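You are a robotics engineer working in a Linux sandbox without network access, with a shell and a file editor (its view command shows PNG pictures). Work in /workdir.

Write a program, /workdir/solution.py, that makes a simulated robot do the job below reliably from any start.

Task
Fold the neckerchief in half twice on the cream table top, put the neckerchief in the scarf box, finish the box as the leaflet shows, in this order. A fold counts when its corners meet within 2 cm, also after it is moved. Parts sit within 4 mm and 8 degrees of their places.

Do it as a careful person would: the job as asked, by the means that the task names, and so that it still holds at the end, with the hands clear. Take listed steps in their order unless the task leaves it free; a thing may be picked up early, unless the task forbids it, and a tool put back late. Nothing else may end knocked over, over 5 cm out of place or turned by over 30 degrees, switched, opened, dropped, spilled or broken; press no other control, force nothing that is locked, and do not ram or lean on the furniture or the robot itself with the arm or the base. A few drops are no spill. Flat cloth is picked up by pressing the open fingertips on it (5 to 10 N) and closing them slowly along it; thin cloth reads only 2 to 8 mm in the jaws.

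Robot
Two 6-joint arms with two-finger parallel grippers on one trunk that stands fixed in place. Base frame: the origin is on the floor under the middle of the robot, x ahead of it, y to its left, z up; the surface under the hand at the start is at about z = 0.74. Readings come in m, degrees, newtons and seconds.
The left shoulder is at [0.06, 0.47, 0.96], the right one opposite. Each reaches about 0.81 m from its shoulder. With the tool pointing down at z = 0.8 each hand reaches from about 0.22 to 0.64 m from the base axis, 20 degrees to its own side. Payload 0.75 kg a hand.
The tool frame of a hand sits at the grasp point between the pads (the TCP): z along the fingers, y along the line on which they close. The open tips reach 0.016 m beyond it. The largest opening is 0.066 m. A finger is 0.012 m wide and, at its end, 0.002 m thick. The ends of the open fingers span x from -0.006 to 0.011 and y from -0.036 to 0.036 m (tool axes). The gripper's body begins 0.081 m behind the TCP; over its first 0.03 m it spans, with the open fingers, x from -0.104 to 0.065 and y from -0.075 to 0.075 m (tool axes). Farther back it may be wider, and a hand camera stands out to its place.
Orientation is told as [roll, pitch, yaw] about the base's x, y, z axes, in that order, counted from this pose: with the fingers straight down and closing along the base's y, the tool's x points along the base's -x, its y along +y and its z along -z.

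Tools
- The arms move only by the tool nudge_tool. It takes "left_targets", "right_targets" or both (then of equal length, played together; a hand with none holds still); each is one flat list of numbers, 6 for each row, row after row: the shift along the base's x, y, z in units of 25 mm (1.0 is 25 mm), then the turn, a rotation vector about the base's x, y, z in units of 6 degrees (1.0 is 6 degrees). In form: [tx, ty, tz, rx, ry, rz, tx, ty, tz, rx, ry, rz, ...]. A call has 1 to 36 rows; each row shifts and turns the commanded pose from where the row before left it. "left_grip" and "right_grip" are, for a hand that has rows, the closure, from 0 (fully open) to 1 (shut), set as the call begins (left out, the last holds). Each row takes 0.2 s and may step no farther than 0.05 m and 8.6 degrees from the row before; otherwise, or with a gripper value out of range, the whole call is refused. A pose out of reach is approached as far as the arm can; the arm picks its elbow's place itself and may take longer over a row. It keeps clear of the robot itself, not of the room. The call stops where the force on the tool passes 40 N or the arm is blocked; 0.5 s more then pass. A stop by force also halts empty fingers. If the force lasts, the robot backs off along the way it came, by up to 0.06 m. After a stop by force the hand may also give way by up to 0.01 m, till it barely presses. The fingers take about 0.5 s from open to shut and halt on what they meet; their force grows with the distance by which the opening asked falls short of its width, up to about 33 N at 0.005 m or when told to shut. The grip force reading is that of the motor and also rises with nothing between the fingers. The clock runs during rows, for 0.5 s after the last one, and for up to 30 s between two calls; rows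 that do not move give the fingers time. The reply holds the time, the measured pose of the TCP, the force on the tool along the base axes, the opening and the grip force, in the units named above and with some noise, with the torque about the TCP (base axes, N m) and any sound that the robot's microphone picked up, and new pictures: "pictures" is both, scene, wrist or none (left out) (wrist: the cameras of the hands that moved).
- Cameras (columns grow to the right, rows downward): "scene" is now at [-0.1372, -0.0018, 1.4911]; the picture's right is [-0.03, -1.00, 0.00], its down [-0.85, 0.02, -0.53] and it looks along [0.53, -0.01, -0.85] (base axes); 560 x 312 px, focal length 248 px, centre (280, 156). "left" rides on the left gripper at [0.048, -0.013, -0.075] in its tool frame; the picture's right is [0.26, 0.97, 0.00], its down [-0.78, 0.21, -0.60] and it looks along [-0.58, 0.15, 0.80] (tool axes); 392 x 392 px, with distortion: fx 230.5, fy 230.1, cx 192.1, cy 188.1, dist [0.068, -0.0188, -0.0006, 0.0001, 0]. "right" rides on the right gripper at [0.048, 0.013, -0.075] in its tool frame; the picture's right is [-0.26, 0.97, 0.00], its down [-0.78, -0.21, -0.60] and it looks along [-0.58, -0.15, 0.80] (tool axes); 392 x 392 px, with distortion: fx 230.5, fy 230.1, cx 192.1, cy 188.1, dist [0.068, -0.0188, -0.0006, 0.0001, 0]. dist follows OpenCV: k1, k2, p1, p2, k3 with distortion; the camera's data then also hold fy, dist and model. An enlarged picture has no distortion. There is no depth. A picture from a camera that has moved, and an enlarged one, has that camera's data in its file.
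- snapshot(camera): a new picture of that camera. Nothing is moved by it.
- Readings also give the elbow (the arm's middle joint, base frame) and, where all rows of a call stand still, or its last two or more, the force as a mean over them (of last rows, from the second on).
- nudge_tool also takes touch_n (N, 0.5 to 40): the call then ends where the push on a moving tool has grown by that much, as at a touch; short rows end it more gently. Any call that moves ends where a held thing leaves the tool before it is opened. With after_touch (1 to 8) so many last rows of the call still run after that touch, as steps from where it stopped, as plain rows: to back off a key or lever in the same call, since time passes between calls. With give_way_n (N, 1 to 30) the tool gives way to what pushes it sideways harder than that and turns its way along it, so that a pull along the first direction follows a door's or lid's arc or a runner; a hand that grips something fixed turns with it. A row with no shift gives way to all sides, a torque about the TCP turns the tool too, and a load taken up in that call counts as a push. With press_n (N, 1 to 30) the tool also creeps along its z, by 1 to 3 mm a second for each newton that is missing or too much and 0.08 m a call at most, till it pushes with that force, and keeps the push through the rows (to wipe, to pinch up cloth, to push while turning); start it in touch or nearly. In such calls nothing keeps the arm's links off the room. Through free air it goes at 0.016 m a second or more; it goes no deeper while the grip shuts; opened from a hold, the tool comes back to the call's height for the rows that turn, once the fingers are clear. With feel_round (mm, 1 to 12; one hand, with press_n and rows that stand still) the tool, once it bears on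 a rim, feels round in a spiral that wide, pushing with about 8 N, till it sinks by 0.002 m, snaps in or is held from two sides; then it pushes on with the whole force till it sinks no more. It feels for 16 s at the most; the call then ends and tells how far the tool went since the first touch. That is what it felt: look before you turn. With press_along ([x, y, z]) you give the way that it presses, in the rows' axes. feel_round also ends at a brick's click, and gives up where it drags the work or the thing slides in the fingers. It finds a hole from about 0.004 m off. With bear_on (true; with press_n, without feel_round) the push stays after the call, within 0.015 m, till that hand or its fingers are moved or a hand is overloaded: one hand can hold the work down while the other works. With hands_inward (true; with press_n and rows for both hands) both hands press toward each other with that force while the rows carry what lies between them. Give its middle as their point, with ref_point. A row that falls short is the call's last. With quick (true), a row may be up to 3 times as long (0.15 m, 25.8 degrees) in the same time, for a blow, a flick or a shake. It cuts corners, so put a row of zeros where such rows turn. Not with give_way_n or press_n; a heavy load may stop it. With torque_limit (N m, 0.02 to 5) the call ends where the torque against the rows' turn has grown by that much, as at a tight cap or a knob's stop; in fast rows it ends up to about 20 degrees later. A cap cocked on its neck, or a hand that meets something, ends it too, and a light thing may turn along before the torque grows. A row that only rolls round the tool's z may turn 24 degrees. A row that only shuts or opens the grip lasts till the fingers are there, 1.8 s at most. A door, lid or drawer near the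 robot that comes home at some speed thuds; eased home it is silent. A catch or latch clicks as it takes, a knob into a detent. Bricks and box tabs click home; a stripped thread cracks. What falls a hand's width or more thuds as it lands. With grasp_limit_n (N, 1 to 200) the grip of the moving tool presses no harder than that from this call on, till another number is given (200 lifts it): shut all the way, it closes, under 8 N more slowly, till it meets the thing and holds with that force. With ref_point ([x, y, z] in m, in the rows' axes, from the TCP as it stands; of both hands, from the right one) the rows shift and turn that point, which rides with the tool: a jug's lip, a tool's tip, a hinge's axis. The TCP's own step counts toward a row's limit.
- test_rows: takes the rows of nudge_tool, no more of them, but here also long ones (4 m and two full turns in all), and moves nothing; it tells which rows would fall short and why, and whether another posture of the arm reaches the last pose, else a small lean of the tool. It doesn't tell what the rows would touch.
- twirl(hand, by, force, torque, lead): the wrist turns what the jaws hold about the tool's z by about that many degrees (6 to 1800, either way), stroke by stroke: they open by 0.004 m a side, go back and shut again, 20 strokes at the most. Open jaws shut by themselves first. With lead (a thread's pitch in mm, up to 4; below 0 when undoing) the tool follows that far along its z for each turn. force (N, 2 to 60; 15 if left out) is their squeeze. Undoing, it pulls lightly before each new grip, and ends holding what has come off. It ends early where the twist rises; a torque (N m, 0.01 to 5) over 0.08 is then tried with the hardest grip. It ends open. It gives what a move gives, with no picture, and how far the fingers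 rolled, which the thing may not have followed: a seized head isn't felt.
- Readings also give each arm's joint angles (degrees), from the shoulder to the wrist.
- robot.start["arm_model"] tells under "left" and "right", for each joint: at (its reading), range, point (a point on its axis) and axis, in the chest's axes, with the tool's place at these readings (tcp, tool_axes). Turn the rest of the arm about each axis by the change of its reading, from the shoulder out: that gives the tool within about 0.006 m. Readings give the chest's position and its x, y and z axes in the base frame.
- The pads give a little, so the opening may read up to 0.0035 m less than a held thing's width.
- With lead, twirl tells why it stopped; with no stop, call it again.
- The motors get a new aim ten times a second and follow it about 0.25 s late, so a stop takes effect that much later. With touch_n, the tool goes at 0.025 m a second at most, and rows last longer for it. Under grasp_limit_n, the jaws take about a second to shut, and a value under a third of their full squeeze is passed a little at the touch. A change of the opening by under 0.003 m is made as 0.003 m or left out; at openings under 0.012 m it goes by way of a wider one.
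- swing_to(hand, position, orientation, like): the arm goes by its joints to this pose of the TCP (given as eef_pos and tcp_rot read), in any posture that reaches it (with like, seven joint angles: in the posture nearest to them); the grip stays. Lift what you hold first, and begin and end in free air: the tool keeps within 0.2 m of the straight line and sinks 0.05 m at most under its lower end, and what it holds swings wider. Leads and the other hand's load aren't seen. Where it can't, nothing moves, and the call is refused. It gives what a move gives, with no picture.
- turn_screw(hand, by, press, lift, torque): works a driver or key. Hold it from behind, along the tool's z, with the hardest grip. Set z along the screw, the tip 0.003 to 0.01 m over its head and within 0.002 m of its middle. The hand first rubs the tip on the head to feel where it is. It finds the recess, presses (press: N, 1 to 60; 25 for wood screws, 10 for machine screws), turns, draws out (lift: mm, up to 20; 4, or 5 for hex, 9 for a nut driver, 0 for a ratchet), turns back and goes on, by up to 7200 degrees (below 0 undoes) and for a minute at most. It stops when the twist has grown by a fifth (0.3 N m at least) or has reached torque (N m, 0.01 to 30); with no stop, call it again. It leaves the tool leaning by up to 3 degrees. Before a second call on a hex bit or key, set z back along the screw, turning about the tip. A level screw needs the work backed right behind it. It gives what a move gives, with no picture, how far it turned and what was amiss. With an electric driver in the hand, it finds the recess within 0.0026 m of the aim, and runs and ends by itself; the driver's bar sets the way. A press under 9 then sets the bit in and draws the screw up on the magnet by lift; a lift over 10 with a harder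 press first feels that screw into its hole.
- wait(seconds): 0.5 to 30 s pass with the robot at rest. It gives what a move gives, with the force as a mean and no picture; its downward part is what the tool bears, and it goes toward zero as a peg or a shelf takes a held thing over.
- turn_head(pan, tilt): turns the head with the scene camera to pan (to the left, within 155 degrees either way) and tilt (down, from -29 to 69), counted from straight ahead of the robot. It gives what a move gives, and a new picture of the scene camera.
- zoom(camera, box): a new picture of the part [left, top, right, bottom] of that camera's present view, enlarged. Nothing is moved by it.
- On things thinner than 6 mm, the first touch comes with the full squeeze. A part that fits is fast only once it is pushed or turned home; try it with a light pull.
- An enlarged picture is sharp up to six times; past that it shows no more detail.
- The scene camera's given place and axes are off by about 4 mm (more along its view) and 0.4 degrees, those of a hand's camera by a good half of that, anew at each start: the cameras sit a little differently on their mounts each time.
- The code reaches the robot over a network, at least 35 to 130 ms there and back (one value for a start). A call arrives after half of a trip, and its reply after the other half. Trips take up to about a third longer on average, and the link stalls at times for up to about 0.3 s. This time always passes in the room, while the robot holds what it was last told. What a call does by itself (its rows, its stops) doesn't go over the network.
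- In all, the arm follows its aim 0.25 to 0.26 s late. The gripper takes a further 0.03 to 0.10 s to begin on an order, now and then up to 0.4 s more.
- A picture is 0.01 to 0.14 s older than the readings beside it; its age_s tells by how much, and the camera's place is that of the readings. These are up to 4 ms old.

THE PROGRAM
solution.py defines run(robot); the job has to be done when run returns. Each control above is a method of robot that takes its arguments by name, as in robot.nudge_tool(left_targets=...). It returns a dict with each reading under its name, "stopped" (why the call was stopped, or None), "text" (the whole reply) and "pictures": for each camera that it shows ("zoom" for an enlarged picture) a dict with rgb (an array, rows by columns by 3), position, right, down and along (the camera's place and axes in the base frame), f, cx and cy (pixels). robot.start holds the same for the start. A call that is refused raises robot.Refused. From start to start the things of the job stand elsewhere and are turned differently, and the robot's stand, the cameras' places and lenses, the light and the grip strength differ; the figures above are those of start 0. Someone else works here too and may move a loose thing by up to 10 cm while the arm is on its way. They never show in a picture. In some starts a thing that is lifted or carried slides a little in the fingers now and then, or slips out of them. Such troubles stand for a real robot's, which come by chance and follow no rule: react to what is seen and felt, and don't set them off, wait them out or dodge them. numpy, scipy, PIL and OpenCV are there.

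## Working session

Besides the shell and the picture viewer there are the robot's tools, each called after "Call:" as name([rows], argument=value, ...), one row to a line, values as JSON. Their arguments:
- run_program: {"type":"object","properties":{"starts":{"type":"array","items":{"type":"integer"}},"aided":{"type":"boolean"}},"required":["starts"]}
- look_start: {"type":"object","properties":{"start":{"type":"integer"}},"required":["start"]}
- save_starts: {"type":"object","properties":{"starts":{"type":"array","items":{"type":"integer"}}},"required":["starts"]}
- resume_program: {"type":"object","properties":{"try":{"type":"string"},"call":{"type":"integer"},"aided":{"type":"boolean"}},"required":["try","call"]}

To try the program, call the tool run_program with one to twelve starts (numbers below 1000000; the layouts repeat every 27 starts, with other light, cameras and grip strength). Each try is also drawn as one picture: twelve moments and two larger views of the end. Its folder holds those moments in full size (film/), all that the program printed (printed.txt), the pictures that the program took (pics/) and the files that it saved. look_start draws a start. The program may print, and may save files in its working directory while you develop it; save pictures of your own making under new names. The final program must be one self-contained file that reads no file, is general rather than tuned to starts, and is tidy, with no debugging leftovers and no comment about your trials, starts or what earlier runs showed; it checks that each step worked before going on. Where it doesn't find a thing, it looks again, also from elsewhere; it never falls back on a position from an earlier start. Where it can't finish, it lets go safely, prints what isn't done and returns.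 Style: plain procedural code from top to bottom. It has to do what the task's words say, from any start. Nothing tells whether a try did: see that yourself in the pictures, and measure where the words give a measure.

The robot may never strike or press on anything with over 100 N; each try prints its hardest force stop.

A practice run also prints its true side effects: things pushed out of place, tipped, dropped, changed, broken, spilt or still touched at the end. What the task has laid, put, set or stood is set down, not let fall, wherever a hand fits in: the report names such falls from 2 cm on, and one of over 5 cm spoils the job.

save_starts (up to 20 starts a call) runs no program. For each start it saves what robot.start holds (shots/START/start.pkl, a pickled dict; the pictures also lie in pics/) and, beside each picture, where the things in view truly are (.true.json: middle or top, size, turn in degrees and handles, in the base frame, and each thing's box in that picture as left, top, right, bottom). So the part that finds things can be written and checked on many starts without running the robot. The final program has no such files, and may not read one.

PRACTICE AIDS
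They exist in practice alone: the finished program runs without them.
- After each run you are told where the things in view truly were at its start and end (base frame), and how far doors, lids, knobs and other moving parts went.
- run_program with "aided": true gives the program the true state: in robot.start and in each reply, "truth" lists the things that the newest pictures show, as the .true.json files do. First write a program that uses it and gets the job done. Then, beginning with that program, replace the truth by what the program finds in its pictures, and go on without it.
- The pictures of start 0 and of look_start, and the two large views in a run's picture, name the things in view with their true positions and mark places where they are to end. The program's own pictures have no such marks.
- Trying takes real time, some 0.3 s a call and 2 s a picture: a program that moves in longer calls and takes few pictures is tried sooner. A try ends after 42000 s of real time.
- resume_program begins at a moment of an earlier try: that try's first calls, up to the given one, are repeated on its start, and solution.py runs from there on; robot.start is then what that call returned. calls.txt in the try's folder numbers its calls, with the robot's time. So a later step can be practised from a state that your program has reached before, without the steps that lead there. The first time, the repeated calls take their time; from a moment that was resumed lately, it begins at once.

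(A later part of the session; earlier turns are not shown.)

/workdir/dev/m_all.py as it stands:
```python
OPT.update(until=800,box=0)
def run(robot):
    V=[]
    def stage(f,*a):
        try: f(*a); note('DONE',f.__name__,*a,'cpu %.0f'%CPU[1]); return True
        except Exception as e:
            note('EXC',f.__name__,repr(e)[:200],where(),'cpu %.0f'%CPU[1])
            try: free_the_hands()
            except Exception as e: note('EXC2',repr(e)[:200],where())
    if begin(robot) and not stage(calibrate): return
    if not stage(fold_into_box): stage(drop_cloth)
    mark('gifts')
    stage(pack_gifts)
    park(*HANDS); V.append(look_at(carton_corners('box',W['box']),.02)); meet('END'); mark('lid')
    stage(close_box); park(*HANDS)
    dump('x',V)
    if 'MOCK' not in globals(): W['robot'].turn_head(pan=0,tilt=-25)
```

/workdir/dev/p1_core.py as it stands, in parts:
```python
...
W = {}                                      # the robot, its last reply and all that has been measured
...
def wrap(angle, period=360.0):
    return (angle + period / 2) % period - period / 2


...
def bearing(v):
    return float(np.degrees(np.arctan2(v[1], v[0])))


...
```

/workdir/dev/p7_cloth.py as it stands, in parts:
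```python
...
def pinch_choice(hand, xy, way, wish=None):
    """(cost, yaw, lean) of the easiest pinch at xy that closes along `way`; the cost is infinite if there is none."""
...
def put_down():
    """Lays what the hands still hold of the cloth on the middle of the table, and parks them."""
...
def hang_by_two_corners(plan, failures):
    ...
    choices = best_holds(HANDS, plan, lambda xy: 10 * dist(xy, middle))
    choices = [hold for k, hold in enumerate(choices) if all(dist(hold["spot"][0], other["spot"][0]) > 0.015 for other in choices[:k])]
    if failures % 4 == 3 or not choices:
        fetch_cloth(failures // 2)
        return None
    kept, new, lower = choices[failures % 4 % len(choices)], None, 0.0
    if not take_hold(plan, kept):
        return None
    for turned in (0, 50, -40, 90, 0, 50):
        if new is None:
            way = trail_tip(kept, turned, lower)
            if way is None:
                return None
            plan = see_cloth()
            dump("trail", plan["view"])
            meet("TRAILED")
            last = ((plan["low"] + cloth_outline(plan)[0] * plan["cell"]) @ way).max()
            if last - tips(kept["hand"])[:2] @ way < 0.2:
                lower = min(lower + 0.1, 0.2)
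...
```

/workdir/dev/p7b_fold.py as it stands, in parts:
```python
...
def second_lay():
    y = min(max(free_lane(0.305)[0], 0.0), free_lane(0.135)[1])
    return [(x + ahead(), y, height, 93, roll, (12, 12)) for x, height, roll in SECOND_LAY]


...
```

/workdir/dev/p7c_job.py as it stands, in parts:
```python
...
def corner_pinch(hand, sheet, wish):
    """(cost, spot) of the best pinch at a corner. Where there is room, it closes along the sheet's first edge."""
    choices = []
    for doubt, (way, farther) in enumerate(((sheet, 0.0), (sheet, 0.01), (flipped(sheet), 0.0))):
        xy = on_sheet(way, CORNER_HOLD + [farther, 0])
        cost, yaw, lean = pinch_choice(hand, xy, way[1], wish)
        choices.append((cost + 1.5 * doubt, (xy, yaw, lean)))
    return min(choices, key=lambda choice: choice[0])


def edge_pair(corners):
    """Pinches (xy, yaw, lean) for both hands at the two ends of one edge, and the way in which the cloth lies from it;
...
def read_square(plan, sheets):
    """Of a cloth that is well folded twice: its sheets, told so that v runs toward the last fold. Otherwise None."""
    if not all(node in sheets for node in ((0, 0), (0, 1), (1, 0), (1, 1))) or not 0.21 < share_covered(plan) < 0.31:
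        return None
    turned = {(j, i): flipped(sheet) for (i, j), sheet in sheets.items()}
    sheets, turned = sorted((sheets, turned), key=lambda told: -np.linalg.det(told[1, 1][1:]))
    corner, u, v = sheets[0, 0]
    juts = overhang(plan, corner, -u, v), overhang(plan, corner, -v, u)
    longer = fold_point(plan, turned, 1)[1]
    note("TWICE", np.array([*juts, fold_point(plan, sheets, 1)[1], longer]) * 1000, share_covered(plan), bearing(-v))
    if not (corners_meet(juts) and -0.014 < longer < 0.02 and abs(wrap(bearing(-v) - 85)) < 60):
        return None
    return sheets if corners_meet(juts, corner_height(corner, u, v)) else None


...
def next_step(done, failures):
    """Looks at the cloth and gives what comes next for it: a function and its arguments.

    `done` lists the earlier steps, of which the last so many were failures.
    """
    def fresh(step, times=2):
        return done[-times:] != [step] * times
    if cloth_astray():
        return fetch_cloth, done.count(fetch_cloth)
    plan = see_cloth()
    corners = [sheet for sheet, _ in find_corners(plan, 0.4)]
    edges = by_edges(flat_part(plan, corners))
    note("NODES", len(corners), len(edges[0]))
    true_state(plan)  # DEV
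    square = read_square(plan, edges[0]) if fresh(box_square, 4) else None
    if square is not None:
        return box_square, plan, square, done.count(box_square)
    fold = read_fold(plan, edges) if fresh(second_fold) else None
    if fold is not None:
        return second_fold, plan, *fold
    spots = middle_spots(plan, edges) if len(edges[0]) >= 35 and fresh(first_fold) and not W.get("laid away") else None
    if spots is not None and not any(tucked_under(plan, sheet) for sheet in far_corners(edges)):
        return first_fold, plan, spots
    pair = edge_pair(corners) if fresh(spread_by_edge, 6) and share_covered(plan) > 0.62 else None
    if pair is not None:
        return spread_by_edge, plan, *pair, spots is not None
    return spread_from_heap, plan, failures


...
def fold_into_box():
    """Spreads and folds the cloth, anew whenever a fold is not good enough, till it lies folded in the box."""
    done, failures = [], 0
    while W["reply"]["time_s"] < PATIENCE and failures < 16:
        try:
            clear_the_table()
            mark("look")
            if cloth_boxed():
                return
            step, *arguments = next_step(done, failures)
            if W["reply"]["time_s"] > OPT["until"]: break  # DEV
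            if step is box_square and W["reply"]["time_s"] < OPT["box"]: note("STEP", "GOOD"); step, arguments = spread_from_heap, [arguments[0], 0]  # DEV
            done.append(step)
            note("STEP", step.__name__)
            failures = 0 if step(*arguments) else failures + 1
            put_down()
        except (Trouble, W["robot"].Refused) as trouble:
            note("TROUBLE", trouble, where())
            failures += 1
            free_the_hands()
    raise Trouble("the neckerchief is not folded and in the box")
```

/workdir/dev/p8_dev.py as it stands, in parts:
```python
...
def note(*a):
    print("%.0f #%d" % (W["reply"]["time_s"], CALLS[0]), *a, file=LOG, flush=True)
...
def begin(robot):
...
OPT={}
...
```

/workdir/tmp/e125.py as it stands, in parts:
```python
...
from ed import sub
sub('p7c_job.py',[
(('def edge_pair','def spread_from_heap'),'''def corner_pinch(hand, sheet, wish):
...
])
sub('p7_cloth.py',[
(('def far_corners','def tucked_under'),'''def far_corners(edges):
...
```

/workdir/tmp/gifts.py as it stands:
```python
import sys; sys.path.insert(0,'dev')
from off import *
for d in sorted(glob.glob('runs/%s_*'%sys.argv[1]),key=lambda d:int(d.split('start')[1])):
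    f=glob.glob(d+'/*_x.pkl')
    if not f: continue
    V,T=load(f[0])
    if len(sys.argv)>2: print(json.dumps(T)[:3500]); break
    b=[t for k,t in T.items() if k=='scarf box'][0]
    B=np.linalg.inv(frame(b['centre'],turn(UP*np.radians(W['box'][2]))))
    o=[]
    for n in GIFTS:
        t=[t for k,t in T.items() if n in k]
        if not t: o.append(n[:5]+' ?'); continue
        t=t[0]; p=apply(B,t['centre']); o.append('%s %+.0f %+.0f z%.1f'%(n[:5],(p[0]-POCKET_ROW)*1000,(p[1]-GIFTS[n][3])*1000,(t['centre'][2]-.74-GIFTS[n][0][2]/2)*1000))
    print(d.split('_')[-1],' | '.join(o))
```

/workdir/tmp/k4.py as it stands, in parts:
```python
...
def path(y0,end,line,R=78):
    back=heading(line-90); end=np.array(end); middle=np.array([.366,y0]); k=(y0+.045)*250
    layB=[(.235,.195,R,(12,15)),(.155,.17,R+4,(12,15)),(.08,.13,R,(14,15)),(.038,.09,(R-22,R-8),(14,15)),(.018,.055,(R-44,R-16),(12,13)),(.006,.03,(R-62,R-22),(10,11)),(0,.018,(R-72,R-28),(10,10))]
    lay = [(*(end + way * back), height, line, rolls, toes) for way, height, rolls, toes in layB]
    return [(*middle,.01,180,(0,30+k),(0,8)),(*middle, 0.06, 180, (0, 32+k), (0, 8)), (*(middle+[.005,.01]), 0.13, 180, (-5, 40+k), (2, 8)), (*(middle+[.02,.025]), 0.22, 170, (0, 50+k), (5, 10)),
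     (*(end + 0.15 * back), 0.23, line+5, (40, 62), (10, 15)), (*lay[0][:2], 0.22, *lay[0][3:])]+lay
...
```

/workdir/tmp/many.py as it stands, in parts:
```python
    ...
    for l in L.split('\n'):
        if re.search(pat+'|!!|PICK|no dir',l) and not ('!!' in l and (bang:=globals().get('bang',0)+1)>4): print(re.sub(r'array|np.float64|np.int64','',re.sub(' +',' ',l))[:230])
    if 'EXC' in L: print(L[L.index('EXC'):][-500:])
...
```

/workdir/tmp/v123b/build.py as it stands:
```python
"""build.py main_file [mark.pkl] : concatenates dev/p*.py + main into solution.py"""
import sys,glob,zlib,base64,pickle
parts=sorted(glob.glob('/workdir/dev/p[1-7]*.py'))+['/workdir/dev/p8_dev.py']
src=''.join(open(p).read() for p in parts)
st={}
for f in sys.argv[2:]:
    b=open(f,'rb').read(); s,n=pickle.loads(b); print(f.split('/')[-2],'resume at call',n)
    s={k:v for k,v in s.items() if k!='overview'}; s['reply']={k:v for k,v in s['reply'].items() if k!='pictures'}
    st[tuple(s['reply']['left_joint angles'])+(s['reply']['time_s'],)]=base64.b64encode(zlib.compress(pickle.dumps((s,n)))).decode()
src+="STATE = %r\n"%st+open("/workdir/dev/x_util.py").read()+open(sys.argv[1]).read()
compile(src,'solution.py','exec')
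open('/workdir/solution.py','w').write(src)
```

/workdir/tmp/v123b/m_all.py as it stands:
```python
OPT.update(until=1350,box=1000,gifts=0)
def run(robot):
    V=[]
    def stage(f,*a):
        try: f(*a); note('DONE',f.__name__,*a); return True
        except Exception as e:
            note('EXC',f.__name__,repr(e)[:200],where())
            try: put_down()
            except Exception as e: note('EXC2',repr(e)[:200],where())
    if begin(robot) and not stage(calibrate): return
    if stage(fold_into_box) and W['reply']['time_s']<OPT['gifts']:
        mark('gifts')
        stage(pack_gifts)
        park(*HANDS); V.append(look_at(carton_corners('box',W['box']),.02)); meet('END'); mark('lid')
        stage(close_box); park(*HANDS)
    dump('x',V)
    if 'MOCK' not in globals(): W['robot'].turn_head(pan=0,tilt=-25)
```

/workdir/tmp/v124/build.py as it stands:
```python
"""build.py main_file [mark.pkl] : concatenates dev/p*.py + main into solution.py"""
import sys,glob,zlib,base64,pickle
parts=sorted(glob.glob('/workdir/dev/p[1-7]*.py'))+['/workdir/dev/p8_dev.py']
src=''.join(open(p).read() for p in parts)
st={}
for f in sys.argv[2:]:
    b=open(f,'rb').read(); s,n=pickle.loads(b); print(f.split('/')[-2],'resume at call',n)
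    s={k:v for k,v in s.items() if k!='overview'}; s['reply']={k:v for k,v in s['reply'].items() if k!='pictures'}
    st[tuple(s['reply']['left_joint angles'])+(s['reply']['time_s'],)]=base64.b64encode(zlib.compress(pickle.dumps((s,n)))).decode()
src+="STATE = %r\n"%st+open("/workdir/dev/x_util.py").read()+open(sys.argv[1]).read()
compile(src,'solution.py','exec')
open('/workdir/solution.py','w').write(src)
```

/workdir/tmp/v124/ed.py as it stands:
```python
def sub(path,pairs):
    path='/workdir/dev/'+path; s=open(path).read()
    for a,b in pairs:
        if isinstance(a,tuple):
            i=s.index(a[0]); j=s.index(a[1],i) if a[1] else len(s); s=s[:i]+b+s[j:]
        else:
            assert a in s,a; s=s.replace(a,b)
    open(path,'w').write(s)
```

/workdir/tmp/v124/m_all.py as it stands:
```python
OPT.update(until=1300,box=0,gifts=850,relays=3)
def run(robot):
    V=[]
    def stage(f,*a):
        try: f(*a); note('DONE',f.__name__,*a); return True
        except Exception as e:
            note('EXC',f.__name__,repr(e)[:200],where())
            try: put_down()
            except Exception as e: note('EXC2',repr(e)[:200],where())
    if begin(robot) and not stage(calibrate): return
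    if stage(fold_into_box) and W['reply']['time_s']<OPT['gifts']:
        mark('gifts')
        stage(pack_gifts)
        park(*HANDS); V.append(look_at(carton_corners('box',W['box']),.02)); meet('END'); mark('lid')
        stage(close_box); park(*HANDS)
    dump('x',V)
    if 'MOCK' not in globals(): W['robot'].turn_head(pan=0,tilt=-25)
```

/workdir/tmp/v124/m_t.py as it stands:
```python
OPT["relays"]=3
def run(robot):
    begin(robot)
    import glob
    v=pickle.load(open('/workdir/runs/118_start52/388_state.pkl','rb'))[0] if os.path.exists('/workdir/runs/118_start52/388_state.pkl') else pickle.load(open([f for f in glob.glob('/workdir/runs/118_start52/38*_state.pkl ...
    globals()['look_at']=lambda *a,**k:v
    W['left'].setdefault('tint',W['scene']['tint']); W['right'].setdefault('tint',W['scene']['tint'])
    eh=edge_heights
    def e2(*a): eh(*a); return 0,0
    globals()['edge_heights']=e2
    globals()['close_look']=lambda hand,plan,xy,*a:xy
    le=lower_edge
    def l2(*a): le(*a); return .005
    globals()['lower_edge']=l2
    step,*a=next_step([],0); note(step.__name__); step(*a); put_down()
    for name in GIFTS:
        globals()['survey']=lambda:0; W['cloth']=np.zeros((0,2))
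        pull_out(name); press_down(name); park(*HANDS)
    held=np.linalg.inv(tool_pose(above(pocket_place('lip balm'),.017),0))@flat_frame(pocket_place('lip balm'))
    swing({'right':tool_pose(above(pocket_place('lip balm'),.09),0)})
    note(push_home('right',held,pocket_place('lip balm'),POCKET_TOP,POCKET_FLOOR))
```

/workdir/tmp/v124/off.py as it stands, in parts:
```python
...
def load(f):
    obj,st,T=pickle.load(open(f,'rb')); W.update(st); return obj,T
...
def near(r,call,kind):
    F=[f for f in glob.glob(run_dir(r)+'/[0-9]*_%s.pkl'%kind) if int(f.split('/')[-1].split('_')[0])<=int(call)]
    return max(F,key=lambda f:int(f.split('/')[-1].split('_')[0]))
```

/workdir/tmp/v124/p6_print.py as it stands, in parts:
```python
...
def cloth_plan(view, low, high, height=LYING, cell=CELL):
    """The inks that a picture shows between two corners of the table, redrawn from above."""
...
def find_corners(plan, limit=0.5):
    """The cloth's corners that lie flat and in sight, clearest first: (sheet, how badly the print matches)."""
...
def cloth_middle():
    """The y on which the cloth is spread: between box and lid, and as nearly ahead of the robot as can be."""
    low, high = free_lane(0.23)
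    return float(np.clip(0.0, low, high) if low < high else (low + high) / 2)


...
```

```bash
cd /workdir && python3 - <<'E'
import sys; sys.path.insert(0,'/workdir/dev')
from ed import sub
sub('p7_cloth.py',[('''    for turned in (0, 50, -40, 90, 0, 50):
''','''    for turned in (0, 50, -40, 90, 0, 50):
        if W["reply"]["time_s"] > OPT["until"] + 100: return None  # DEV
''')])
sub('p7c_job.py',[('''> OPT["until"]: break  # DEV''','''> OPT["until"] + {first_fold: 40, second_fold: 120, box_square: 250}.get(step, 0): break  # DEV''')])
E
cat > tmp/xs2.py <<'E'
import sys; sys.path.insert(0,'/workdir/dev')
from off import *
for r,st in [('74',449),('76',196),('76',312),('76',514),('81',351),('86',492),('86',633)]:
    v,Tr=load(near('124_'+r,st,'state')); lo=np.array((.15,cloth_middle()-.27)); hi=np.array((.69,cloth_middle()+.27))
    plan=cloth_plan(v,lo,hi); corners=[s for s,_ in find_corners(plan,.4)]
    p=edge_pair(corners)
    print(r,st,None if p is None else [(h,xy,round(y),l) for h,(xy,y,l) in p[0].items()])
E
python3 tmp/xs2.py | sed 's/np.int64//g;s/array//g'; cat dev/m_u.py; ls runs/124_start81/mark_35*
```

```text
74 449 [('left', ([0.288, 0.201]), 1, (0)), ('right', ([ 0.308, -0.112]), 3, (0))]
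76 196 [('left', ([0.29, 0.12]), -4, (0)), ('right', ([ 0.294, -0.191]), 4, (0))]
76 312 None
76 514 [('left', ([0.311, 0.118]), -6, (0)), ('right', ([ 0.304, -0.202]), 6, (0))]
81 351 [('left', ([ 0.277, -0.174]), 90, (-30)), ('right', ([ 0.615, -0.116]), 185, (-24))]
86 492 [('left', ([0.566, 0.075]), -91, (36)), ('right', ([0.23, 0.06]), 2, (-8))]
86 633 None
def run(robot):
    begin(robot)
    import glob
    v=pickle.load(open(sorted(glob.glob('/workdir/runs/118_start52/35[6-9]_state.pkl')+glob.glob('/workdir/runs/118_start52/36[0-3]_state.pkl'))[0],'rb'))[0]
    globals()['look_at']=lambda *a,**k:v
    W['left'].setdefault('tint',W['scene']['tint']); W['right'].setdefault('tint',W['scene']['tint'])
    globals()['close_look']=lambda hand,plan,xy,*a:xy
    done=[]; eh=edge_heights
    for tucked,high in ((0,1),(1,0),(0,0),(0,0)):
        globals()['tucked_under']=lambda *a:tucked
        def e2(*a): eh(*a); return high,0
        globals()['edge_heights']=e2; W['robot']._r.r['time_s']+=.1
        step,*a=next_step(done,0); note('STEP',step.__name__); done.append(step); note(step(*a)); put_down()ls: cannot access 'runs/124_start81/mark_35*': No such file or directory
```

```bash
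cd /workdir && python3 - <<'E'
import sys; sys.path.insert(0,'/workdir/dev')
from ed import sub
sub('p7c_job.py',[('pinch_choice(hand, xy, way[1], wish)','pinch_choice(hand, xy, way[1], wish if way is sheet else None)'),
('abs(wrap(bearing(-v) - 85)) < 60','abs(wrap(bearing(-v) - 85)) < 40'),
('if fresh(box_square, 4) else None','if failures < 4 else None')])
E
cat > dev/m_v.py <<'E'
OPT.update(until=9999,box=0)
def run(robot):
    begin(robot)
    import glob
    for f in ('81/351','86/492','74/449'):
        v,st,_=pickle.load(open(glob.glob('/workdir/runs/124_start%s_state.pkl'%f)[0],'rb'))
        W.update(box=st['box'],lid=st['lid'],cloth=st['cloth'])
        globals()['look_at']=lambda *a,**k:v
        W['scene']['tint']=st['scene']['tint']
        W['left'].setdefault('tint',W['scene']['tint']); W['right'].setdefault('tint',W['scene']['tint'])
        globals()['close_look']=lambda hand,plan,xy,*a:xy
        W['laid away']=True
        step,*a=next_step([],0); note('STEP',step.__name__); note(step(*a)); put_down()
E
M=$(ls runs/124_start81/mark_34*_look.pkl); python3 dev/build.py dev/m_v.py $M; python3 dev/mock.py $M | tail -5; grep -E "STEP|EDGE|taut|FAR|True|False|AWAY" tmp/mock/log.txt | cut -c1-200; grep -h TWICE runs/12[34]*/log.txt | wc -l
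python3 dev/build.py dev/m_t.py runs/118_start52/mark_385_look.pkl; python3 dev/mock.py runs/118_start52/mark_385_look.pkl | tail -3; tail -2 tmp/mock/log.txt | cut -c1-150
```

```text
124_start81 resume at call 349
ok
626 #351 STEP spread_by_edge
626 #351 EDGE {'left': (array([ 0.277, -0.174]), 89.90650702418691, np.int64(-30)), 'right': (array([ 0.615, -0.116]), 4.7765698945284, np.int64(24))}
626 #370 taut [259.961 271.914 283.865 295.813 307.759 319.702 331.643 343.581 355.516]
626 #373 FAR 20 x
626 #376 True
626 #379 STEP spread_by_edge
626 #379 EDGE {'left': (array([0.566, 0.075]), -90.76355893988799, np.int64(36)), 'right': (array([0.23, 0.06]), 181.73248905580118, np.int64(0))}
626 #397 taut [259.916 271.824 283.731 295.638 307.545 319.451 331.357 343.262]
626 #400 FAR 28 x
626 #403 True
626 #405 STEP spread_by_edge
626 #405 EDGE {'left': (array([0.288, 0.201]), 0.7075637438671407, np.int64(0)), 'right': (array([ 0.308, -0.112]), 3.124679662167445, np.int64(0))}
626 #421 taut [260.031 272.049 284.063 296.075 308.084 320.09 ]
626 #424 FAR 28 x
626 #427 True
39
118_start52 resume at call 385
743 #385 resumed 385 ['stopped', 'text', 'time_s', 'left_eef_pos', 'left_tcp_rot', 'left_ft_force']Traceback (most recent call last):
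  File "/workdir/dev/mock.py", line 39, in <module>
    G['MOCK']=True; G['OPT']['steps']=1; G['run'](Mock()); L=open('log.txt').read()
                                         ~~~~~~~~^^^^^^^^
  File "solution.py", line 2805, in run
    eh=edge_heights
       ^^^^^^^^^^^^
NameError: name 'edge_heights' is not defined
```

```bash
cd /workdir && cat > dev/m_v.py <<'E'
OPT.update(until=9999,box=0)
def run(robot):
    begin(robot)
    import glob,re
    W['left'].setdefault('tint',W['scene']['tint']); W['right'].setdefault('tint',W['scene']['tint'])
    ch=corner_height
    def c2(*a): ch(*a); return .005
    globals()['corner_height']=c2
    for s in (67,78,79,80,83):
        n=[int(l.split()[1][1:]) for l in open('/workdir/runs/124_start%d/log.txt'%s) if 'TWICE' in l][0]
        v,st,_=pickle.load(open('/workdir/runs/124_start%d/%03d_state.pkl'%(s,n),'rb'))
        W.update(box=st['box'],lid=st['lid'],cloth=st['cloth'],table=st['table'])
        globals()['look_at']=lambda *a,**k:v
        W['scene']['tint']=st['scene']['tint']
        step,*a=next_step([],0); note('STEP',step.__name__)
    note(second_lay())
E
M=$(ls runs/124_start81/mark_34*_look.pkl); python3 dev/build.py dev/m_v.py $M; python3 dev/mock.py $M | tail -5; grep -E "STEP|TWICE|LOW" tmp/mock/log.txt | cut -c1-200; python3 dev/build.py dev/m_all.py; cp -r dev tmp/v125
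```

```text
124_start81 resume at call 349
ok
626 #351 TWICE [ 4.493 -1.175 -0.634 -2.172] 0.24086785009861933 86.6701796494169
626 #353 LOW [0.]
626 #355 STEP box_square
626 #356 TWICE [-0.266  9.306 -0.834 -2.821] 0.24920447074293228 74.9228771861483
626 #358 LOW [0.]
626 #360 STEP box_square
626 #361 TWICE [-5.177 -4.74  -3.317 -1.718] 0.25130834976988825 72.07451364418375
626 #363 LOW [0.]
626 #365 STEP box_square
626 #366 TWICE [ 2.484 -2.728 -3.953 -0.647] 0.2510716633793557 85.17537551763566
626 #368 LOW [15.5]
626 #370 STEP box_square
626 #371 TWICE [ 2.69   2.013 -0.285  1.116] 0.25575279421433267 6.926582995343856
626 #371 STEP spread_from_heap
```

Call:
run_program(starts=[108,109,110,111,112,113,114,115,116,117,130,133], aided=true)

```text
start 108: the program ran to its end; ended at 1433 s after 931 calls; force stops 0; side effects: neckerchief on the floor; picture: runs/125_start108/film.png
truly, at the start (base frame, m): neckerchief middle [0.467, 0.0, 0.759], its own corners [[0.483, 0.082, 0.741], [0.401, -0.005, 0.741], [0.448, -0.144, 0.741], [0.556, -0.004, 0.741]], 22% lying open; cream table top top [0.56, 0.0, 0.74], turned -90.0 degrees; scarf box top [0.36, -0.385, 0.744], turned -90.0 degrees; scarf box lid middle [0.422, 0.461, 0.766], turned -96.0 degrees; scent bottle middle [0.715, 0.154, 0.756], turned -11.0 degrees; cedar block middle [0.626, 0.424, 0.755], turned 90.0 degrees; ring case middle [0.594, 0.254, 0.755], turned 81.0 degrees; guest soap middle [0.575, -0.119, 0.754], turned 78.0 degrees; lip balm middle [0.613, -0.399, 0.754], turned -33.0 degrees; scarf box middle [0.39, -0.385, 0.76], turned -90.0 degrees
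truly, at the end (base frame, m): scarf box top [0.363, -0.386, 0.744], turned -90.0 degrees; scarf box lid middle [0.393, -0.386, 0.786], turned -90.0 degrees; scarf box middle [0.393, -0.386, 0.76], turned -90.0 degrees

start 109: the program ran to its end; ended at 1037 s after 747 calls; force stops 0; side effects: none; picture: runs/125_start109/film.png
truly, at the start (base frame, m): neckerchief middle [0.411, -0.02, 0.761], its own corners [[0.378, 0.086, 0.741], [0.364, -0.036, 0.741], [0.48, -0.151, 0.741], [0.441, 0.03, 0.741]], 25% lying open; cream table top top [0.56, 0.0, 0.74], turned -90.0 degrees; scarf box top [0.36, -0.385, 0.744], turned -90.0 degrees; scarf box lid middle [0.38, 0.41, 0.766], turned -95.0 degrees; scent bottle middle [0.721, 0.334, 0.756], turned -116.0 degrees; cedar block middle [0.661, 0.289, 0.755], turned 177.0 degrees; ring case middle [0.594, 0.123, 0.755], turned 52.0 degrees; guest soap middle [0.64, -0.383, 0.754], turned 91.0 degrees; lip balm middle [0.58, -0.353, 0.754], turned -31.0 degrees; scarf box middle [0.39, -0.385, 0.76], turned -90.0 degrees
truly, at the end (base frame, m): neckerchief middle [0.347, -0.401, 0.747], its own corners [[0.457, -0.321, 0.746], [0.449, -0.321, 0.748], [0.447, -0.308, 0.745], [0.451, -0.323, 0.747]], 26% lying open; scarf box top [0.346, -0.386, 0.744], turned -90.0 degrees; scarf box lid middle [0.376, -0.385, 0.786], turned -90.0 degrees; scent bottle middle [0.5, -0.295, 0.76], turned -90.0 degrees; cedar block middle [0.499, -0.342, 0.759], turned 90.0 degrees; ring case middle [0.501, -0.387, 0.759], turned 1.0 degrees; scarf box middle [0.377, -0.386, 0.76], turned -90.0 degrees

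start 110: the program ran to its end; ended at 1584 s after 1014 calls; force stops 0; side effects: neckerchief on the floor; picture: runs/125_start110/film.png
truly, at the start (base frame, m): neckerchief middle [0.406, 0.063, 0.76], its own corners [[0.422, 0.143, 0.741], [0.341, 0.051, 0.741], [0.328, -0.071, 0.741], [0.514, 0.111, 0.742]], 23% lying open; cream table top top [0.56, 0.1, 0.74], turned -90.0 degrees; scarf box top [0.36, -0.285, 0.744], turned -90.0 degrees; scarf box lid middle [0.41, 0.489, 0.766], turned -90.0 degrees; scent bottle middle [0.627, 0.624, 0.756], turned 124.0 degrees; cedar block middle [0.454, 0.237, 0.755], turned 76.0 degrees; ring case middle [0.271, 0.223, 0.755], turned 82.0 degrees; guest soap middle [0.608, -0.227, 0.754], turned -61.0 degrees; lip balm middle [0.628, 0.02, 0.754], turned 34.0 degrees; scarf box middle [0.39, -0.285, 0.76], turned -90.0 degrees
truly, at the end (base frame, m): scarf box top [0.353, -0.283, 0.744], turned -89.0 degrees; scarf box lid middle [0.383, -0.283, 0.786], turned -89.0 degrees

start 111: the program ran to its end; ended at 1409 s after 928 calls; force stops 0; side effects: none; picture: runs/125_start111/film.png
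truly, at the start (base frame, m): neckerchief middle [0.424, -0.053, 0.758], its own corners [[0.427, 0.051, 0.741], [0.36, -0.06, 0.741], [0.418, -0.197, 0.741], [0.545, -0.014, 0.743]], 24% lying open; cream table top top [0.56, 0.0, 0.74], turned -90.0 degrees; scarf box top [0.359, -0.385, 0.744], turned -90.0 degrees; scarf box lid middle [0.39, 0.458, 0.766], turned -3.0 degrees; scent bottle middle [0.447, 0.209, 0.756], turned -179.0 degrees; cedar block middle [0.602, 0.135, 0.755], turned 47.0 degrees; ring case middle [0.545, 0.248, 0.755], turned -84.0 degrees; guest soap middle [0.658, -0.32, 0.754], turned 150.0 degrees; lip balm middle [0.594, -0.331, 0.754], turned -82.0 degrees
truly, at the end (base frame, m): scarf box top [0.366, -0.387, 0.744], turned -91.0 degrees; scarf box lid middle [0.396, -0.387, 0.786], turned -91.0 degrees; scent bottle middle [0.521, -0.298, 0.76], turned 90.0 degrees; cedar block middle [0.521, -0.346, 0.759], turned 0.0 degrees; ring case middle [0.52, -0.389, 0.759], turned 179.0 degrees; scarf box middle [0.397, -0.387, 0.76], turned -91.0 degrees

start 112: the program ran to its end; ended at 1398 s after 935 calls; force stops 1, the hardest at 40 N; side effects: neckerchief on the floor; picture: runs/125_start112/film.png
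truly, at the start (base frame, m): neckerchief middle [0.447, 0.159, 0.759], its own corners [[0.431, 0.244, 0.741], [0.391, 0.153, 0.741], [0.406, -0.017, 0.741], [0.509, 0.177, 0.741]], 27% lying open; scarf box top [0.359, -0.285, 0.744], turned -90.0 degrees; scarf box lid middle [0.432, 0.501, 0.766], turned -84.0 degrees; scent bottle middle [0.682, 0.542, 0.756], turned -42.0 degrees; cedar block middle [0.743, 0.293, 0.755], turned 9.0 degrees; ring case middle [0.47, 0.293, 0.755], turned 60.0 degrees; guest soap middle [0.376, -0.054, 0.754], turned -178.0 degrees; lip balm middle [0.645, -0.189, 0.754], turned 58.0 degrees; scarf box middle [0.39, -0.285, 0.76], turned -90.0 degrees
truly, at the end (base frame, m): scarf box top [0.351, -0.291, 0.744], turned -91.0 degrees; scarf box lid middle [0.381, -0.291, 0.786], turned -91.0 degrees; cedar block middle [0.506, -0.25, 0.759], turned -92.0 degrees; ring case middle [0.506, -0.295, 0.759], turned -91.0 degrees; guest soap middle [0.505, -0.343, 0.758], turned 89.0 degrees; lip balm middle [0.503, -0.388, 0.758], turned -1.0 degrees

start 113: the program ran to its end; ended at 1744 s after 1208 calls; force stops 0; side effects: neckerchief is still touched; picture: runs/125_start113/film.png
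truly, at the start (base frame, m): neckerchief middle [0.438, -0.102, 0.76], its own corners [[0.411, -0.018, 0.741], [0.373, -0.146, 0.741], [0.442, -0.26, 0.741], [0.513, -0.087, 0.741]], 26% lying open; cream table top top [0.56, -0.05, 0.74], turned -90.0 degrees; scarf box top [0.36, -0.435, 0.744], turned -90.0 degrees; scarf box lid middle [0.39, 0.309, 0.766], turned -169.0 degrees; scent bottle middle [0.645, 0.379, 0.756], turned -21.0 degrees; cedar block middle [0.584, 0.284, 0.755], turned -15.0 degrees; ring case middle [0.597, 0.055, 0.755], turned 47.0 degrees; guest soap middle [0.585, -0.314, 0.754], turned -162.0 degrees; scarf box middle [0.39, -0.435, 0.76], turned -90.0 degrees
truly, at the end (base frame, m): neckerchief middle [0.199, -0.171, 0.764], its own corners [[0.249, -0.303, 0.741], [0.175, -0.12, 0.816], [0.163, -0.19, 0.717], [0.173, -0.117, 0.733]], 12% lying open; scarf box top [0.326, -0.46, 0.744], turned -89.0 degrees; scarf box lid middle [0.355, -0.459, 0.786], turned 91.0 degrees; scarf box middle [0.356, -0.459, 0.76], turned -89.0 degrees

start 114: the program ran to its end; ended at 1460 s after 1069 calls; force stops 0; side effects: none; picture: runs/125_start114/film.png
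truly, at the start (base frame, m): neckerchief middle [0.38, -0.123, 0.76], its own corners [[0.414, -0.033, 0.741], [0.317, -0.112, 0.741], [0.322, -0.271, 0.741], [0.467, -0.089, 0.741]], 22% lying open; cream table top top [0.56, -0.1, 0.74], turned -90.0 degrees; scarf box top [0.359, -0.485, 0.744], turned -90.0 degrees; scarf box lid middle [0.367, 0.352, 0.766], turned -171.0 degrees; scent bottle middle [0.558, 0.107, 0.756], turned -157.0 degrees; cedar block middle [0.614, -0.121, 0.755], turned -166.0 degrees; ring case middle [0.555, 0.393, 0.755], turned 146.0 degrees; guest soap middle [0.604, -0.235, 0.754], turned 100.0 degrees; lip balm middle [0.582, -0.404, 0.754], turned 137.0 degrees; scarf box middle [0.39, -0.485, 0.76], turned -90.0 degrees; leaflet middle [0.778, -0.477, 0.873], turned -95.0 degrees
truly, at the end (base frame, m): neckerchief middle [0.341, -0.483, 0.746], its own corners [[0.429, -0.381, 0.745], [0.431, -0.384, 0.745], [0.428, -0.39, 0.749], [0.433, -0.387, 0.745]], 26% lying open; scarf box top [0.328, -0.488, 0.744], turned -88.0 degrees; scarf box lid middle [0.357, -0.488, 0.786], turned 92.0 degrees; scarf box middle [0.358, -0.488, 0.76], turned -88.0 degrees

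start 115: the program ran to its end; ended at 1528 s after 950 calls; force stops 0; side effects: none; picture: runs/125_start115/film.png
truly, at the start (base frame, m): neckerchief middle [0.444, -0.026, 0.758], its own corners [[0.457, 0.071, 0.741], [0.377, -0.013, 0.741], [0.404, -0.171, 0.741], [0.536, -0.028, 0.741]], 26% lying open; cream table top top [0.56, 0.0, 0.74], turned -90.0 degrees; scarf box top [0.359, -0.385, 0.744], turned -90.0 degrees; scarf box lid middle [0.383, 0.35, 0.766], turned -87.0 degrees; scent bottle middle [0.638, 0.102, 0.756], turned -154.0 degrees; cedar block middle [0.718, 0.218, 0.755], turned -161.0 degrees; ring case middle [0.487, 0.581, 0.755], turned 26.0 degrees; guest soap middle [0.547, -0.199, 0.754], turned -62.0 degrees; lip balm middle [0.581, -0.369, 0.754], turned -113.0 degrees; scarf box middle [0.39, -0.385, 0.76], turned -90.0 degrees
truly, at the end (base frame, m): neckerchief middle [0.46, -0.14, 0.746], its own corners [[0.641, -0.284, 0.742], [0.353, -0.153, 0.741], [0.399, -0.117, 0.756], [0.355, -0.204, 0.758]], 31% lying open; scarf box top [0.358, -0.384, 0.744], turned -90.0 degrees; scarf box lid middle [0.388, -0.384, 0.786], turned -90.0 degrees; cedar block middle [0.511, -0.343, 0.759], turned 179.0 degrees; ring case middle [0.512, -0.386, 0.759], turned -91.0 degrees; scarf box middle [0.389, -0.384, 0.76], turned -90.0 degrees

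start 116: the program ran to its end; ended at 1511 s after 1009 calls; force stops 0; side effects: neckerchief is still touched; picture: runs/125_start116/film.png
truly, at the start (base frame, m): neckerchief middle [0.487, -0.034, 0.759], its own corners [[0.471, 0.055, 0.741], [0.434, -0.062, 0.741], [0.464, -0.208, 0.741], [0.537, 0.018, 0.741]], 23% lying open; cream table top top [0.56, 0.0, 0.74], turned -90.0 degrees; scarf box top [0.359, -0.385, 0.744], turned -90.0 degrees; scarf box lid middle [0.419, 0.438, 0.766], turned -28.0 degrees; scent bottle middle [0.529, 0.194, 0.756], turned -71.0 degrees; cedar block middle [0.693, 0.355, 0.755], turned -64.0 degrees; ring case middle [0.338, 0.018, 0.755], turned 37.0 degrees; guest soap middle [0.572, -0.153, 0.754], turned 88.0 degrees; lip balm middle [0.665, -0.444, 0.754], turned -176.0 degrees; scarf box middle [0.39, -0.385, 0.76], turned -90.0 degrees
truly, at the end (base frame, m): scarf box top [0.362, -0.386, 0.744], turned -91.0 degrees; scarf box lid middle [0.393, -0.386, 0.786], turned -91.0 degrees; scent bottle middle [0.516, -0.297, 0.76], turned -90.0 degrees; cedar block middle [0.517, -0.345, 0.759], turned 179.0 degrees; ring case middle [0.516, -0.389, 0.759], turned -1.0 degrees; scarf box middle [0.392, -0.386, 0.76], turned -91.0 degrees

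start 117: the program ran to its end; ended at 1542 s after 979 calls; force stops 0; side effects: neckerchief on the floor; picture: runs/125_start117/film.png
truly, at the start (base frame, m): neckerchief middle [0.41, -0.052, 0.761], its own corners [[0.377, 0.064, 0.744], [0.362, -0.053, 0.741], [0.407, -0.228, 0.741], [0.482, 0.009, 0.741]], 21% lying open; cream table top top [0.56, 0.0, 0.74], turned -90.0 degrees; scarf box top [0.36, -0.385, 0.744], turned -90.0 degrees; scarf box lid middle [0.426, 0.376, 0.766], turned -91.0 degrees; scent bottle middle [0.396, 0.182, 0.756], turned -121.0 degrees; cedar block middle [0.531, 0.144, 0.755], turned 158.0 degrees; ring case middle [0.719, 0.305, 0.755], turned -101.0 degrees; guest soap middle [0.625, -0.306, 0.754], turned -35.0 degrees; lip balm middle [0.663, -0.075, 0.754], turned 88.0 degrees; scarf box middle [0.39, -0.385, 0.76], turned -90.0 degrees
truly, at the end (base frame, m): scarf box top [0.367, -0.385, 0.744], turned -90.0 degrees; scarf box lid middle [0.396, -0.385, 0.786], turned -90.0 degrees; scent bottle middle [0.521, -0.294, 0.76], turned -90.0 degrees; cedar block middle [0.52, -0.344, 0.759], turned 90.0 degrees; ring case middle [0.521, -0.386, 0.759], turned -180.0 degrees; scarf box middle [0.398, -0.385, 0.76], turned -90.0 degrees

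start 130: the program ran to its end; ended at 1507 s after 1000 calls; force stops 0; side effects: neckerchief is still touched; picture: runs/125_start130/film.png
truly, at the start (base frame, m): neckerchief middle [0.452, -0.043, 0.756], its own corners [[0.425, 0.042, 0.741], [0.391, -0.075, 0.741], [0.434, -0.214, 0.741], [0.528, 0.0, 0.741]], 26% lying open; cream table top top [0.56, 0.0, 0.74], turned -90.0 degrees; scarf box top [0.36, -0.385, 0.744], turned -90.0 degrees; scarf box lid middle [0.41, 0.323, 0.766], turned -3.0 degrees; scent bottle middle [0.718, 0.55, 0.756], turned -113.0 degrees; cedar block middle [0.582, 0.174, 0.755], turned -123.0 degrees; ring case middle [0.59, 0.349, 0.755], turned -114.0 degrees; guest soap middle [0.625, -0.237, 0.754], turned 62.0 degrees; lip balm middle [0.631, -0.02, 0.754], turned -118.0 degrees; scarf box middle [0.39, -0.385, 0.76], turned -90.0 degrees; leaflet middle [0.803, -0.293, 0.873], turned -90.0 degrees
truly, at the end (base frame, m): neckerchief middle [0.196, -0.019, 0.742], its own corners [[0.201, -0.044, 0.741], [0.199, 0.075, 0.742], [0.274, -0.013, 0.749], [0.154, -0.078, 0.642]], 11% lying open; scarf box top [0.357, -0.387, 0.744], turned -90.0 degrees; scarf box lid middle [0.387, -0.386, 0.786], turned -90.0 degrees; cedar block middle [0.511, -0.345, 0.759], turned 180.0 degrees; ring case middle [0.511, -0.388, 0.759], turned 179.0 degrees; guest soap middle [0.509, -0.437, 0.758], turned 90.0 degrees; scarf box middle [0.387, -0.387, 0.76], turned -90.0 degrees

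start 133: the program ran to its end; ended at 1071 s after 727 calls; force stops 1, the hardest at 40 N; side effects: none; picture: runs/125_start133/film.png
truly, at the start (base frame, m): neckerchief middle [0.417, -0.064, 0.758], its own corners [[0.434, 0.033, 0.741], [0.357, -0.063, 0.741], [0.4, -0.21, 0.741], [0.475, -0.04, 0.741]], 24% lying open; cream table top top [0.56, 0.0, 0.74], turned -90.0 degrees; scarf box top [0.359, -0.385, 0.744], turned -90.0 degrees; scarf box lid middle [0.449, 0.393, 0.766], turned 5.0 degrees; scent bottle middle [0.764, 0.436, 0.756], turned -129.0 degrees; cedar block middle [0.502, 0.174, 0.755], turned 10.0 degrees; ring case middle [0.65, -0.031, 0.755], turned 142.0 degrees; guest soap middle [0.653, -0.189, 0.754], turned 124.0 degrees; lip balm middle [0.535, -0.212, 0.754], turned 152.0 degrees; scarf box middle [0.39, -0.385, 0.76], turned -90.0 degrees; leaflet middle [0.713, -0.454, 0.873], turned -101.0 degrees
truly, at the end (base frame, m): neckerchief middle [0.361, -0.379, 0.747], its own corners [[0.45, -0.277, 0.746], [0.448, -0.28, 0.746], [0.449, -0.279, 0.745], [0.437, -0.289, 0.749]], 26% lying open; scarf box top [0.355, -0.387, 0.744], turned -90.0 degrees; scarf box lid middle [0.386, -0.387, 0.786], turned -90.0 degrees; cedar block middle [0.51, -0.344, 0.759], turned -90.0 degrees; ring case middle [0.51, -0.387, 0.759], turned -180.0 degrees; scarf box middle [0.386, -0.387, 0.76], turned -90.0 degrees
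```

```bash
cd /workdir; python3 tmp/seq.py 125 | cut -c1-500; python3 tmp/gifts.py 125 | cut -c1-260; for s in 108 109 110 111 112 113 114 115 116 117 130 133; do echo -n "$s: "; grep -E "DONE|EXC" runs/125_start$s/log.txt | awk '{printf "%s%s@%s(%s) ", ($3=="EXC"?"!":""), substr($4,1,4), $1, $NF}'; grep GIFT runs/125_start$s/log.txt | awk '{printf "%s%s ", substr($4,1,1), ($6=="forward_gift"?"":":" $6)}'; echo; done; grep -h -E "TROUBLE" runs/125*/log.txt | cut -c1-200 | head -20
```

```text
108 @194 H+.b117:49/z1,1 F1:21,23[2 -4 7][11 8 13 S] H+.b128:48/z6,1 F1:14,17[5 0 10][10 -2 20] F2:33 Hx.b266:38/z5,2
109 @154 H31:x H+.b116:44/z1,1 E+.b:49/z1,1 F1:11,13[3 -2 11][3 0 5] F2:19L2 @513 BOX
110 @201 H+.b121:49/z2,1 F1:11,13[6 3 11][10 -3 18] F2:47 H+.b298:39/z1,1 F1:30,57[-5 -2 -22] Hx.b119:42/z6,9
111 @205 Hx.b198:x Ex.b:42/z1,16 F1:15,16[7 -3 17][4 -1 12] F2:20 Hx.b236:28/z1,1
112 @165 H+.b215:44/z27,1 E^:x E+.b:49/z5,5 F1:11,14[5 5 12][3 -2 6] F2:384[5 5 8][2 -2 5] F2:36 H+.b117:49/z1,14 F1:15,34[4 -3 9][10 4 13 S]
113 @163 H25:x Hl^134:x El^:31/z8,12 El^:x Ex.b:49/z1,1 F1:11,16[10 1 9][7 -2 11] F2:374[9 0 8][5 -3 4] F2:368 Hx.b143:x Hx.b158:x
114 @233 H32:x H+.b123:49/z1,1 F1:9,16[8 4 14][1 -5 7] F2:384[7 2 8][1 -5 10] F2:368 H+.b120:49/z3,1 F1:11,14[3 5 3][6 -3 13] F2:13L8 @761 BOX
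115 @198 Hx.b242:x Hx.b214:41/z15,6 F1:17,36[1 4 3][4 -1 10] F2:376[1 1 4][3 0 7] F2:376 H191:x
116 @181 fetch:x H30:x H31:x Hx.b239:x E:x Ex.b:37/z5,1 Ex.b:34/z1,6 E:37/z1,5 Ex.b:47/z1,2 E^:x H+.b120:49/z1,1
117 @206 Hx.b232:42/z1,1 E+.b:44/z1,1 E:44/z14,1 H+.b124:49/z1,12 F1:15,21[10 -3 14][8 4 7] F2:20 Hr^138:x
130 @158 H+.b119:49/z5,1 F1:7,15[4 1 9][3 -3 9] F2:388[2 1 5][3 -2 9] F2:15 H+.b116:49/z2,3 F1:49/z2,3:383,383 F1:49/z2,3:383,383 E+.b:49/z2,3 F1:16,17[9 -2 11][4 2 5] F2:372 H+.b117:48/z1,1 F1:14,30[11 3 17][-1 -4 4] F2:49
133 @219 H+.b294:49/z1,1 F1:11,20[6 -3 7][5 1 7] F2:21L6 @657 BOX
start108 scent -0 +1 z8.0 | cedar +1 +1 z3.5 | ring  -1 +0 z4.0 | guest -1 +0 z4.0 | lip b +0 -1 z3.5
start109 scent +1 -0 z8.0 | cedar -1 +0 z3.5 | ring  +1 -1 z4.0 | guest +1 -1 z4.0 | lip b -1 -2 z3.5
start110 scent +1 -0 z8.0 | cedar -1 +0 z3.5 | ring  -0 +0 z4.0 | guest +1 +0 z4.0 | lip b +0 -0 z3.5
start111 scent +1 -1 z8.0 | cedar +1 -2 z3.5 | ring  +0 -1 z4.0 | guest -1 -1 z4.0 | lip b -1 -1 z3.5
start112 scent -0 +1 z8.0 | cedar +0 +1 z3.5 | ring  +1 -0 z4.0 | guest +1 -0 z4.0 | lip b -1 +0 z3.5
start113 scent +0 +1 z8.0 | cedar +2 +0 z3.5 | ring  +1 -1 z4.0 | guest +1 -1 z4.0 | lip b -0 -1 z3.5
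start114 scent +1 +2 z8.0 | cedar -1 +1 z3.5 | ring  -1 +1 z4.0 | guest -0 +1 z4.0 | lip b +0 -0 z3.5
start115 scent +1 -1 z8.0 | cedar -1 -2 z3.5 | ring  -0 -1 z4.0 | guest -0 -2 z4.0 | lip b -2 -1 z3.5
start116 scent -0 +0 z8.0 | cedar +1 +0 z3.5 | ring  +1 -0 z4.0 | guest +1 -0 z4.0 | lip b +1 -1 z3.5
start117 scent -0 +1 z8.0 | cedar -1 -2 z3.5 | ring  +0 +0 z4.0 | guest +0 +0 z4.0 | lip b -1 -1 z3.5
start130 scent -1 +1 z8.0 | cedar +1 +1 z3.5 | ring  +1 +1 z4.0 | guest -0 +0 z4.0 | lip b +0 -0 z3.5
start133 scent +1 +0 z8.0 | cedar +1 -0 z3.5 | ring  +1 +1 z4.0 | guest -1 -0 z4.0 | lip b -1 +0 z3.5
108: cali@30(12) !fold@882(75) drop@987(78) pack@1352(95) clos@1430(99) s s c c r r g l 
109: cali@30(12) fold@553(55) pack@954(77) clos@1033(81) s s s s c c r r g l 
110: cali@30(12) !fold@917(78) drop@1039(81) pack@1441(101) clos@1580(107) s s c c r r r g l l 
111: cali@30(12) !fold@828(75) drop@932(77) pack@1320(98) clos@1406(102) s s c c r r g g l 
112: cali@30(13) !fold@821(75) drop@929(78) pack@1319(97) clos@1394(100) s s c c c r r g l 
113: cali@30(13) !fold@900(93) drop@1015(96) pack@1661(125) clos@1741(129) s s s s:press_down s:pull_out s s:press_down s:pull_out s s c c r r g l 
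114: cali@31(13) fold@803(77) pack@1368(105) clos@1456(110) s s s:press_down s:pull_out s c c c:press_down c:pull_out c r r g l 
115: cali@30(12) !fold@976(80) drop@1055(82) pack@1447(99) clos@1524(103) s s c c r r g l 
116: cali@30(11) !fold@914(100) drop@1035(104) pack@1433(122) clos@1508(126) s s s c c r g l l 
117: cali@31(12) !fold@934(89) drop@1060(92) pack@1445(111) clos@1537(115) s s c c r r g l l 
130: cali@30(12) !fold@950(95) drop@1064(97) pack@1400(113) clos@1504(118) s s c c r r g l 
133: cali@30(16) fold@697(71) pack@987(85) clos@1067(90) s s c c r g l 
```

```bash
cd /workdir && python3 tmp/f9.py 125 | cut -c1-330; grep -h TWICE runs/125*/log.txt | cut -c1-110; grep -B2 -A1 "!!.*force" runs/125_start{112,133}/log.txt | cut -c15-220
```

```text
125_108:316 st[2.3 2.5] R24 sp11 dot[16. -0.] L18 len186
    y-5,-22,-8 z4,-14,-24=>33 >33 >33 T[27.  5. 12.  3.]
125_109:270 st[-1.1  4.5] R21 sp-6 dot[20.  6.] L21 len169
    y9,6,-1 z-20,-18,-21=>18 >19 >19 T[-5.  9.  5. -2.] L[2.]
125_110:230 st[ 3.  -0.5] R22 sp11 dot[20. -5.] L18 len184
    y-18,-18,-16 z16,1,6=>47 >47 >47 T[ 13.  -4. -17.  13.]
125_111:297 st[1.8 4. ] R30 sp3 dot[17. -4.] L27 len181
    y-5,-10,-6 z-13,-35,-33=>20 >19 >20 T[10. -2. -4.  8.]
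125_112:314 st[1.1 3. ] R0 >384
125_112:337 st[1.7 2.5] R50 sp8 dot[19. -2.] L104 len182
    y8,-26,-7 z-7,-15,-19=>38 >39 >36 T[15.  3. 14.  3.]
125_113:322 st[2.1 1. ] R19 >374
125_113:345 st[-0.9  9.5] R18 >368
125_114:286 st[0.6 0.5] R0 >384
125_114:311 st[-0.1  0.5] R18 >368
125_114:428 st[0.8 1.5] R21 sp13 dot[19. -0.] L32 len186
    y-6,-2,21 z-1,-22,-33=>14 >14 >13 T[ 3.  1. -5. -2.] L[8.]
125_115:390 st[-0.2  1.5] R18 >376
125_115:427 st[ 2.1 -2.5] st[-2.5  2. ] R0 >376
125_117:397 st[2.6 0.5] R31 sp4 dot[22.  1.] L146 len178
    y-12,-19,-16 z-14,-27,-31=>20 >19 >20 T[16. -2. -4.  2.]
125_130:203 st[-0.1  2.5] R0 >388
125_130:226 st[ 3.2 -0.5] R22 sp6 dot[21.  2.] L25 len177
    y4,-6,6 z-10,-20,-19=>15 >16 >15 T[11. -0.  3. -1.]
125_130:415 st[3.1 0.5] R14 >372
125_130:526 st[-0.4  2.5] R25 sp1 dot[17.  0.] L18 len175
    y-1,-34,-32 z-2,-26,-25=>49 >50 >49 T[36.  9. 21. -4.] L18 L29 L151
125_133:320 st[-2.   5.5] R30 sp11 dot[21. -3.] L27 len182
    y-13,-11,-10 z-16,-31,-33=>20 >21 >21 T[ 3. -3. -6. -1.] L[6.]
616 #376 TWICE [26.666  5.219 12.233  3.053] 0.26132807363576593 87.9446568660426
501 #323 TWICE [-5.202  9.176  5.02  -2.497] 0.24904667981591058 70.18632820160614
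457 #283 TWICE [ 12.866  -4.398 -16.849  13.172] 0.2521499013806706 89.98970416656682
592 #357 TWICE [10.288 -1.744 -3.861  7.787] 0.25446416831032215 76.54836694718574
662 #404 TWICE [15.067  2.714 13.689  2.735] 0.2486785009861933 97.54354958921249
749 #483 TWICE [ 3.165  1.045 -5.084 -1.764] 0.2531492439184747 81.8225352365934
796 #459 TWICE [16.113 -1.745 -3.998  1.628] 0.25304404996712687 88.13617968515571
444 #280 TWICE [11.051 -0.035  2.748 -1.239] 0.26014464168310325 94.34247055385022
950 #579 TWICE [36.055  9.419 20.873 -4.356] 0.2647994740302433 102.20556084087305
645 #376 TWICE [ 2.671 -3.225 -6.491 -1.306] 0.25617357001972385 76.42533584717991
112/log.txt-121 #73   sink [ 1.296  1.182 -0.626] [-2.5, -0.7, 14.1]
112/log.txt-121 #73 set down [ 1.296  1.182 -6.626]
112/log.txt:121 #74 !! nudge_tool stopped in row 1 (left hand): the force on the tool passed its limit at 40 N (the readings are from after the stop); the commanded pose is now the measured one []
112/log.txt-124 #77 quick rows 4 took 1.50 cpu 0.01

133/log.txt-666 #390 down [array([-0.985, -0.526,  2.631])]
133/log.txt-668 #391 scoop [ 0.307 -0.088] 64.26467940271777 84.26467940271777 45 [-1.349 -0.164  0.974]
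133/log.txt:668 #392 !! nudge_tool stopped in row 16 (right hand): the force on the tool passed its limit at 40 N (the readings are from after the stop); the commanded pose is now the measured one []
133/log.txt-672 #392 slid [ -1.447 -12.145   1.881]
```

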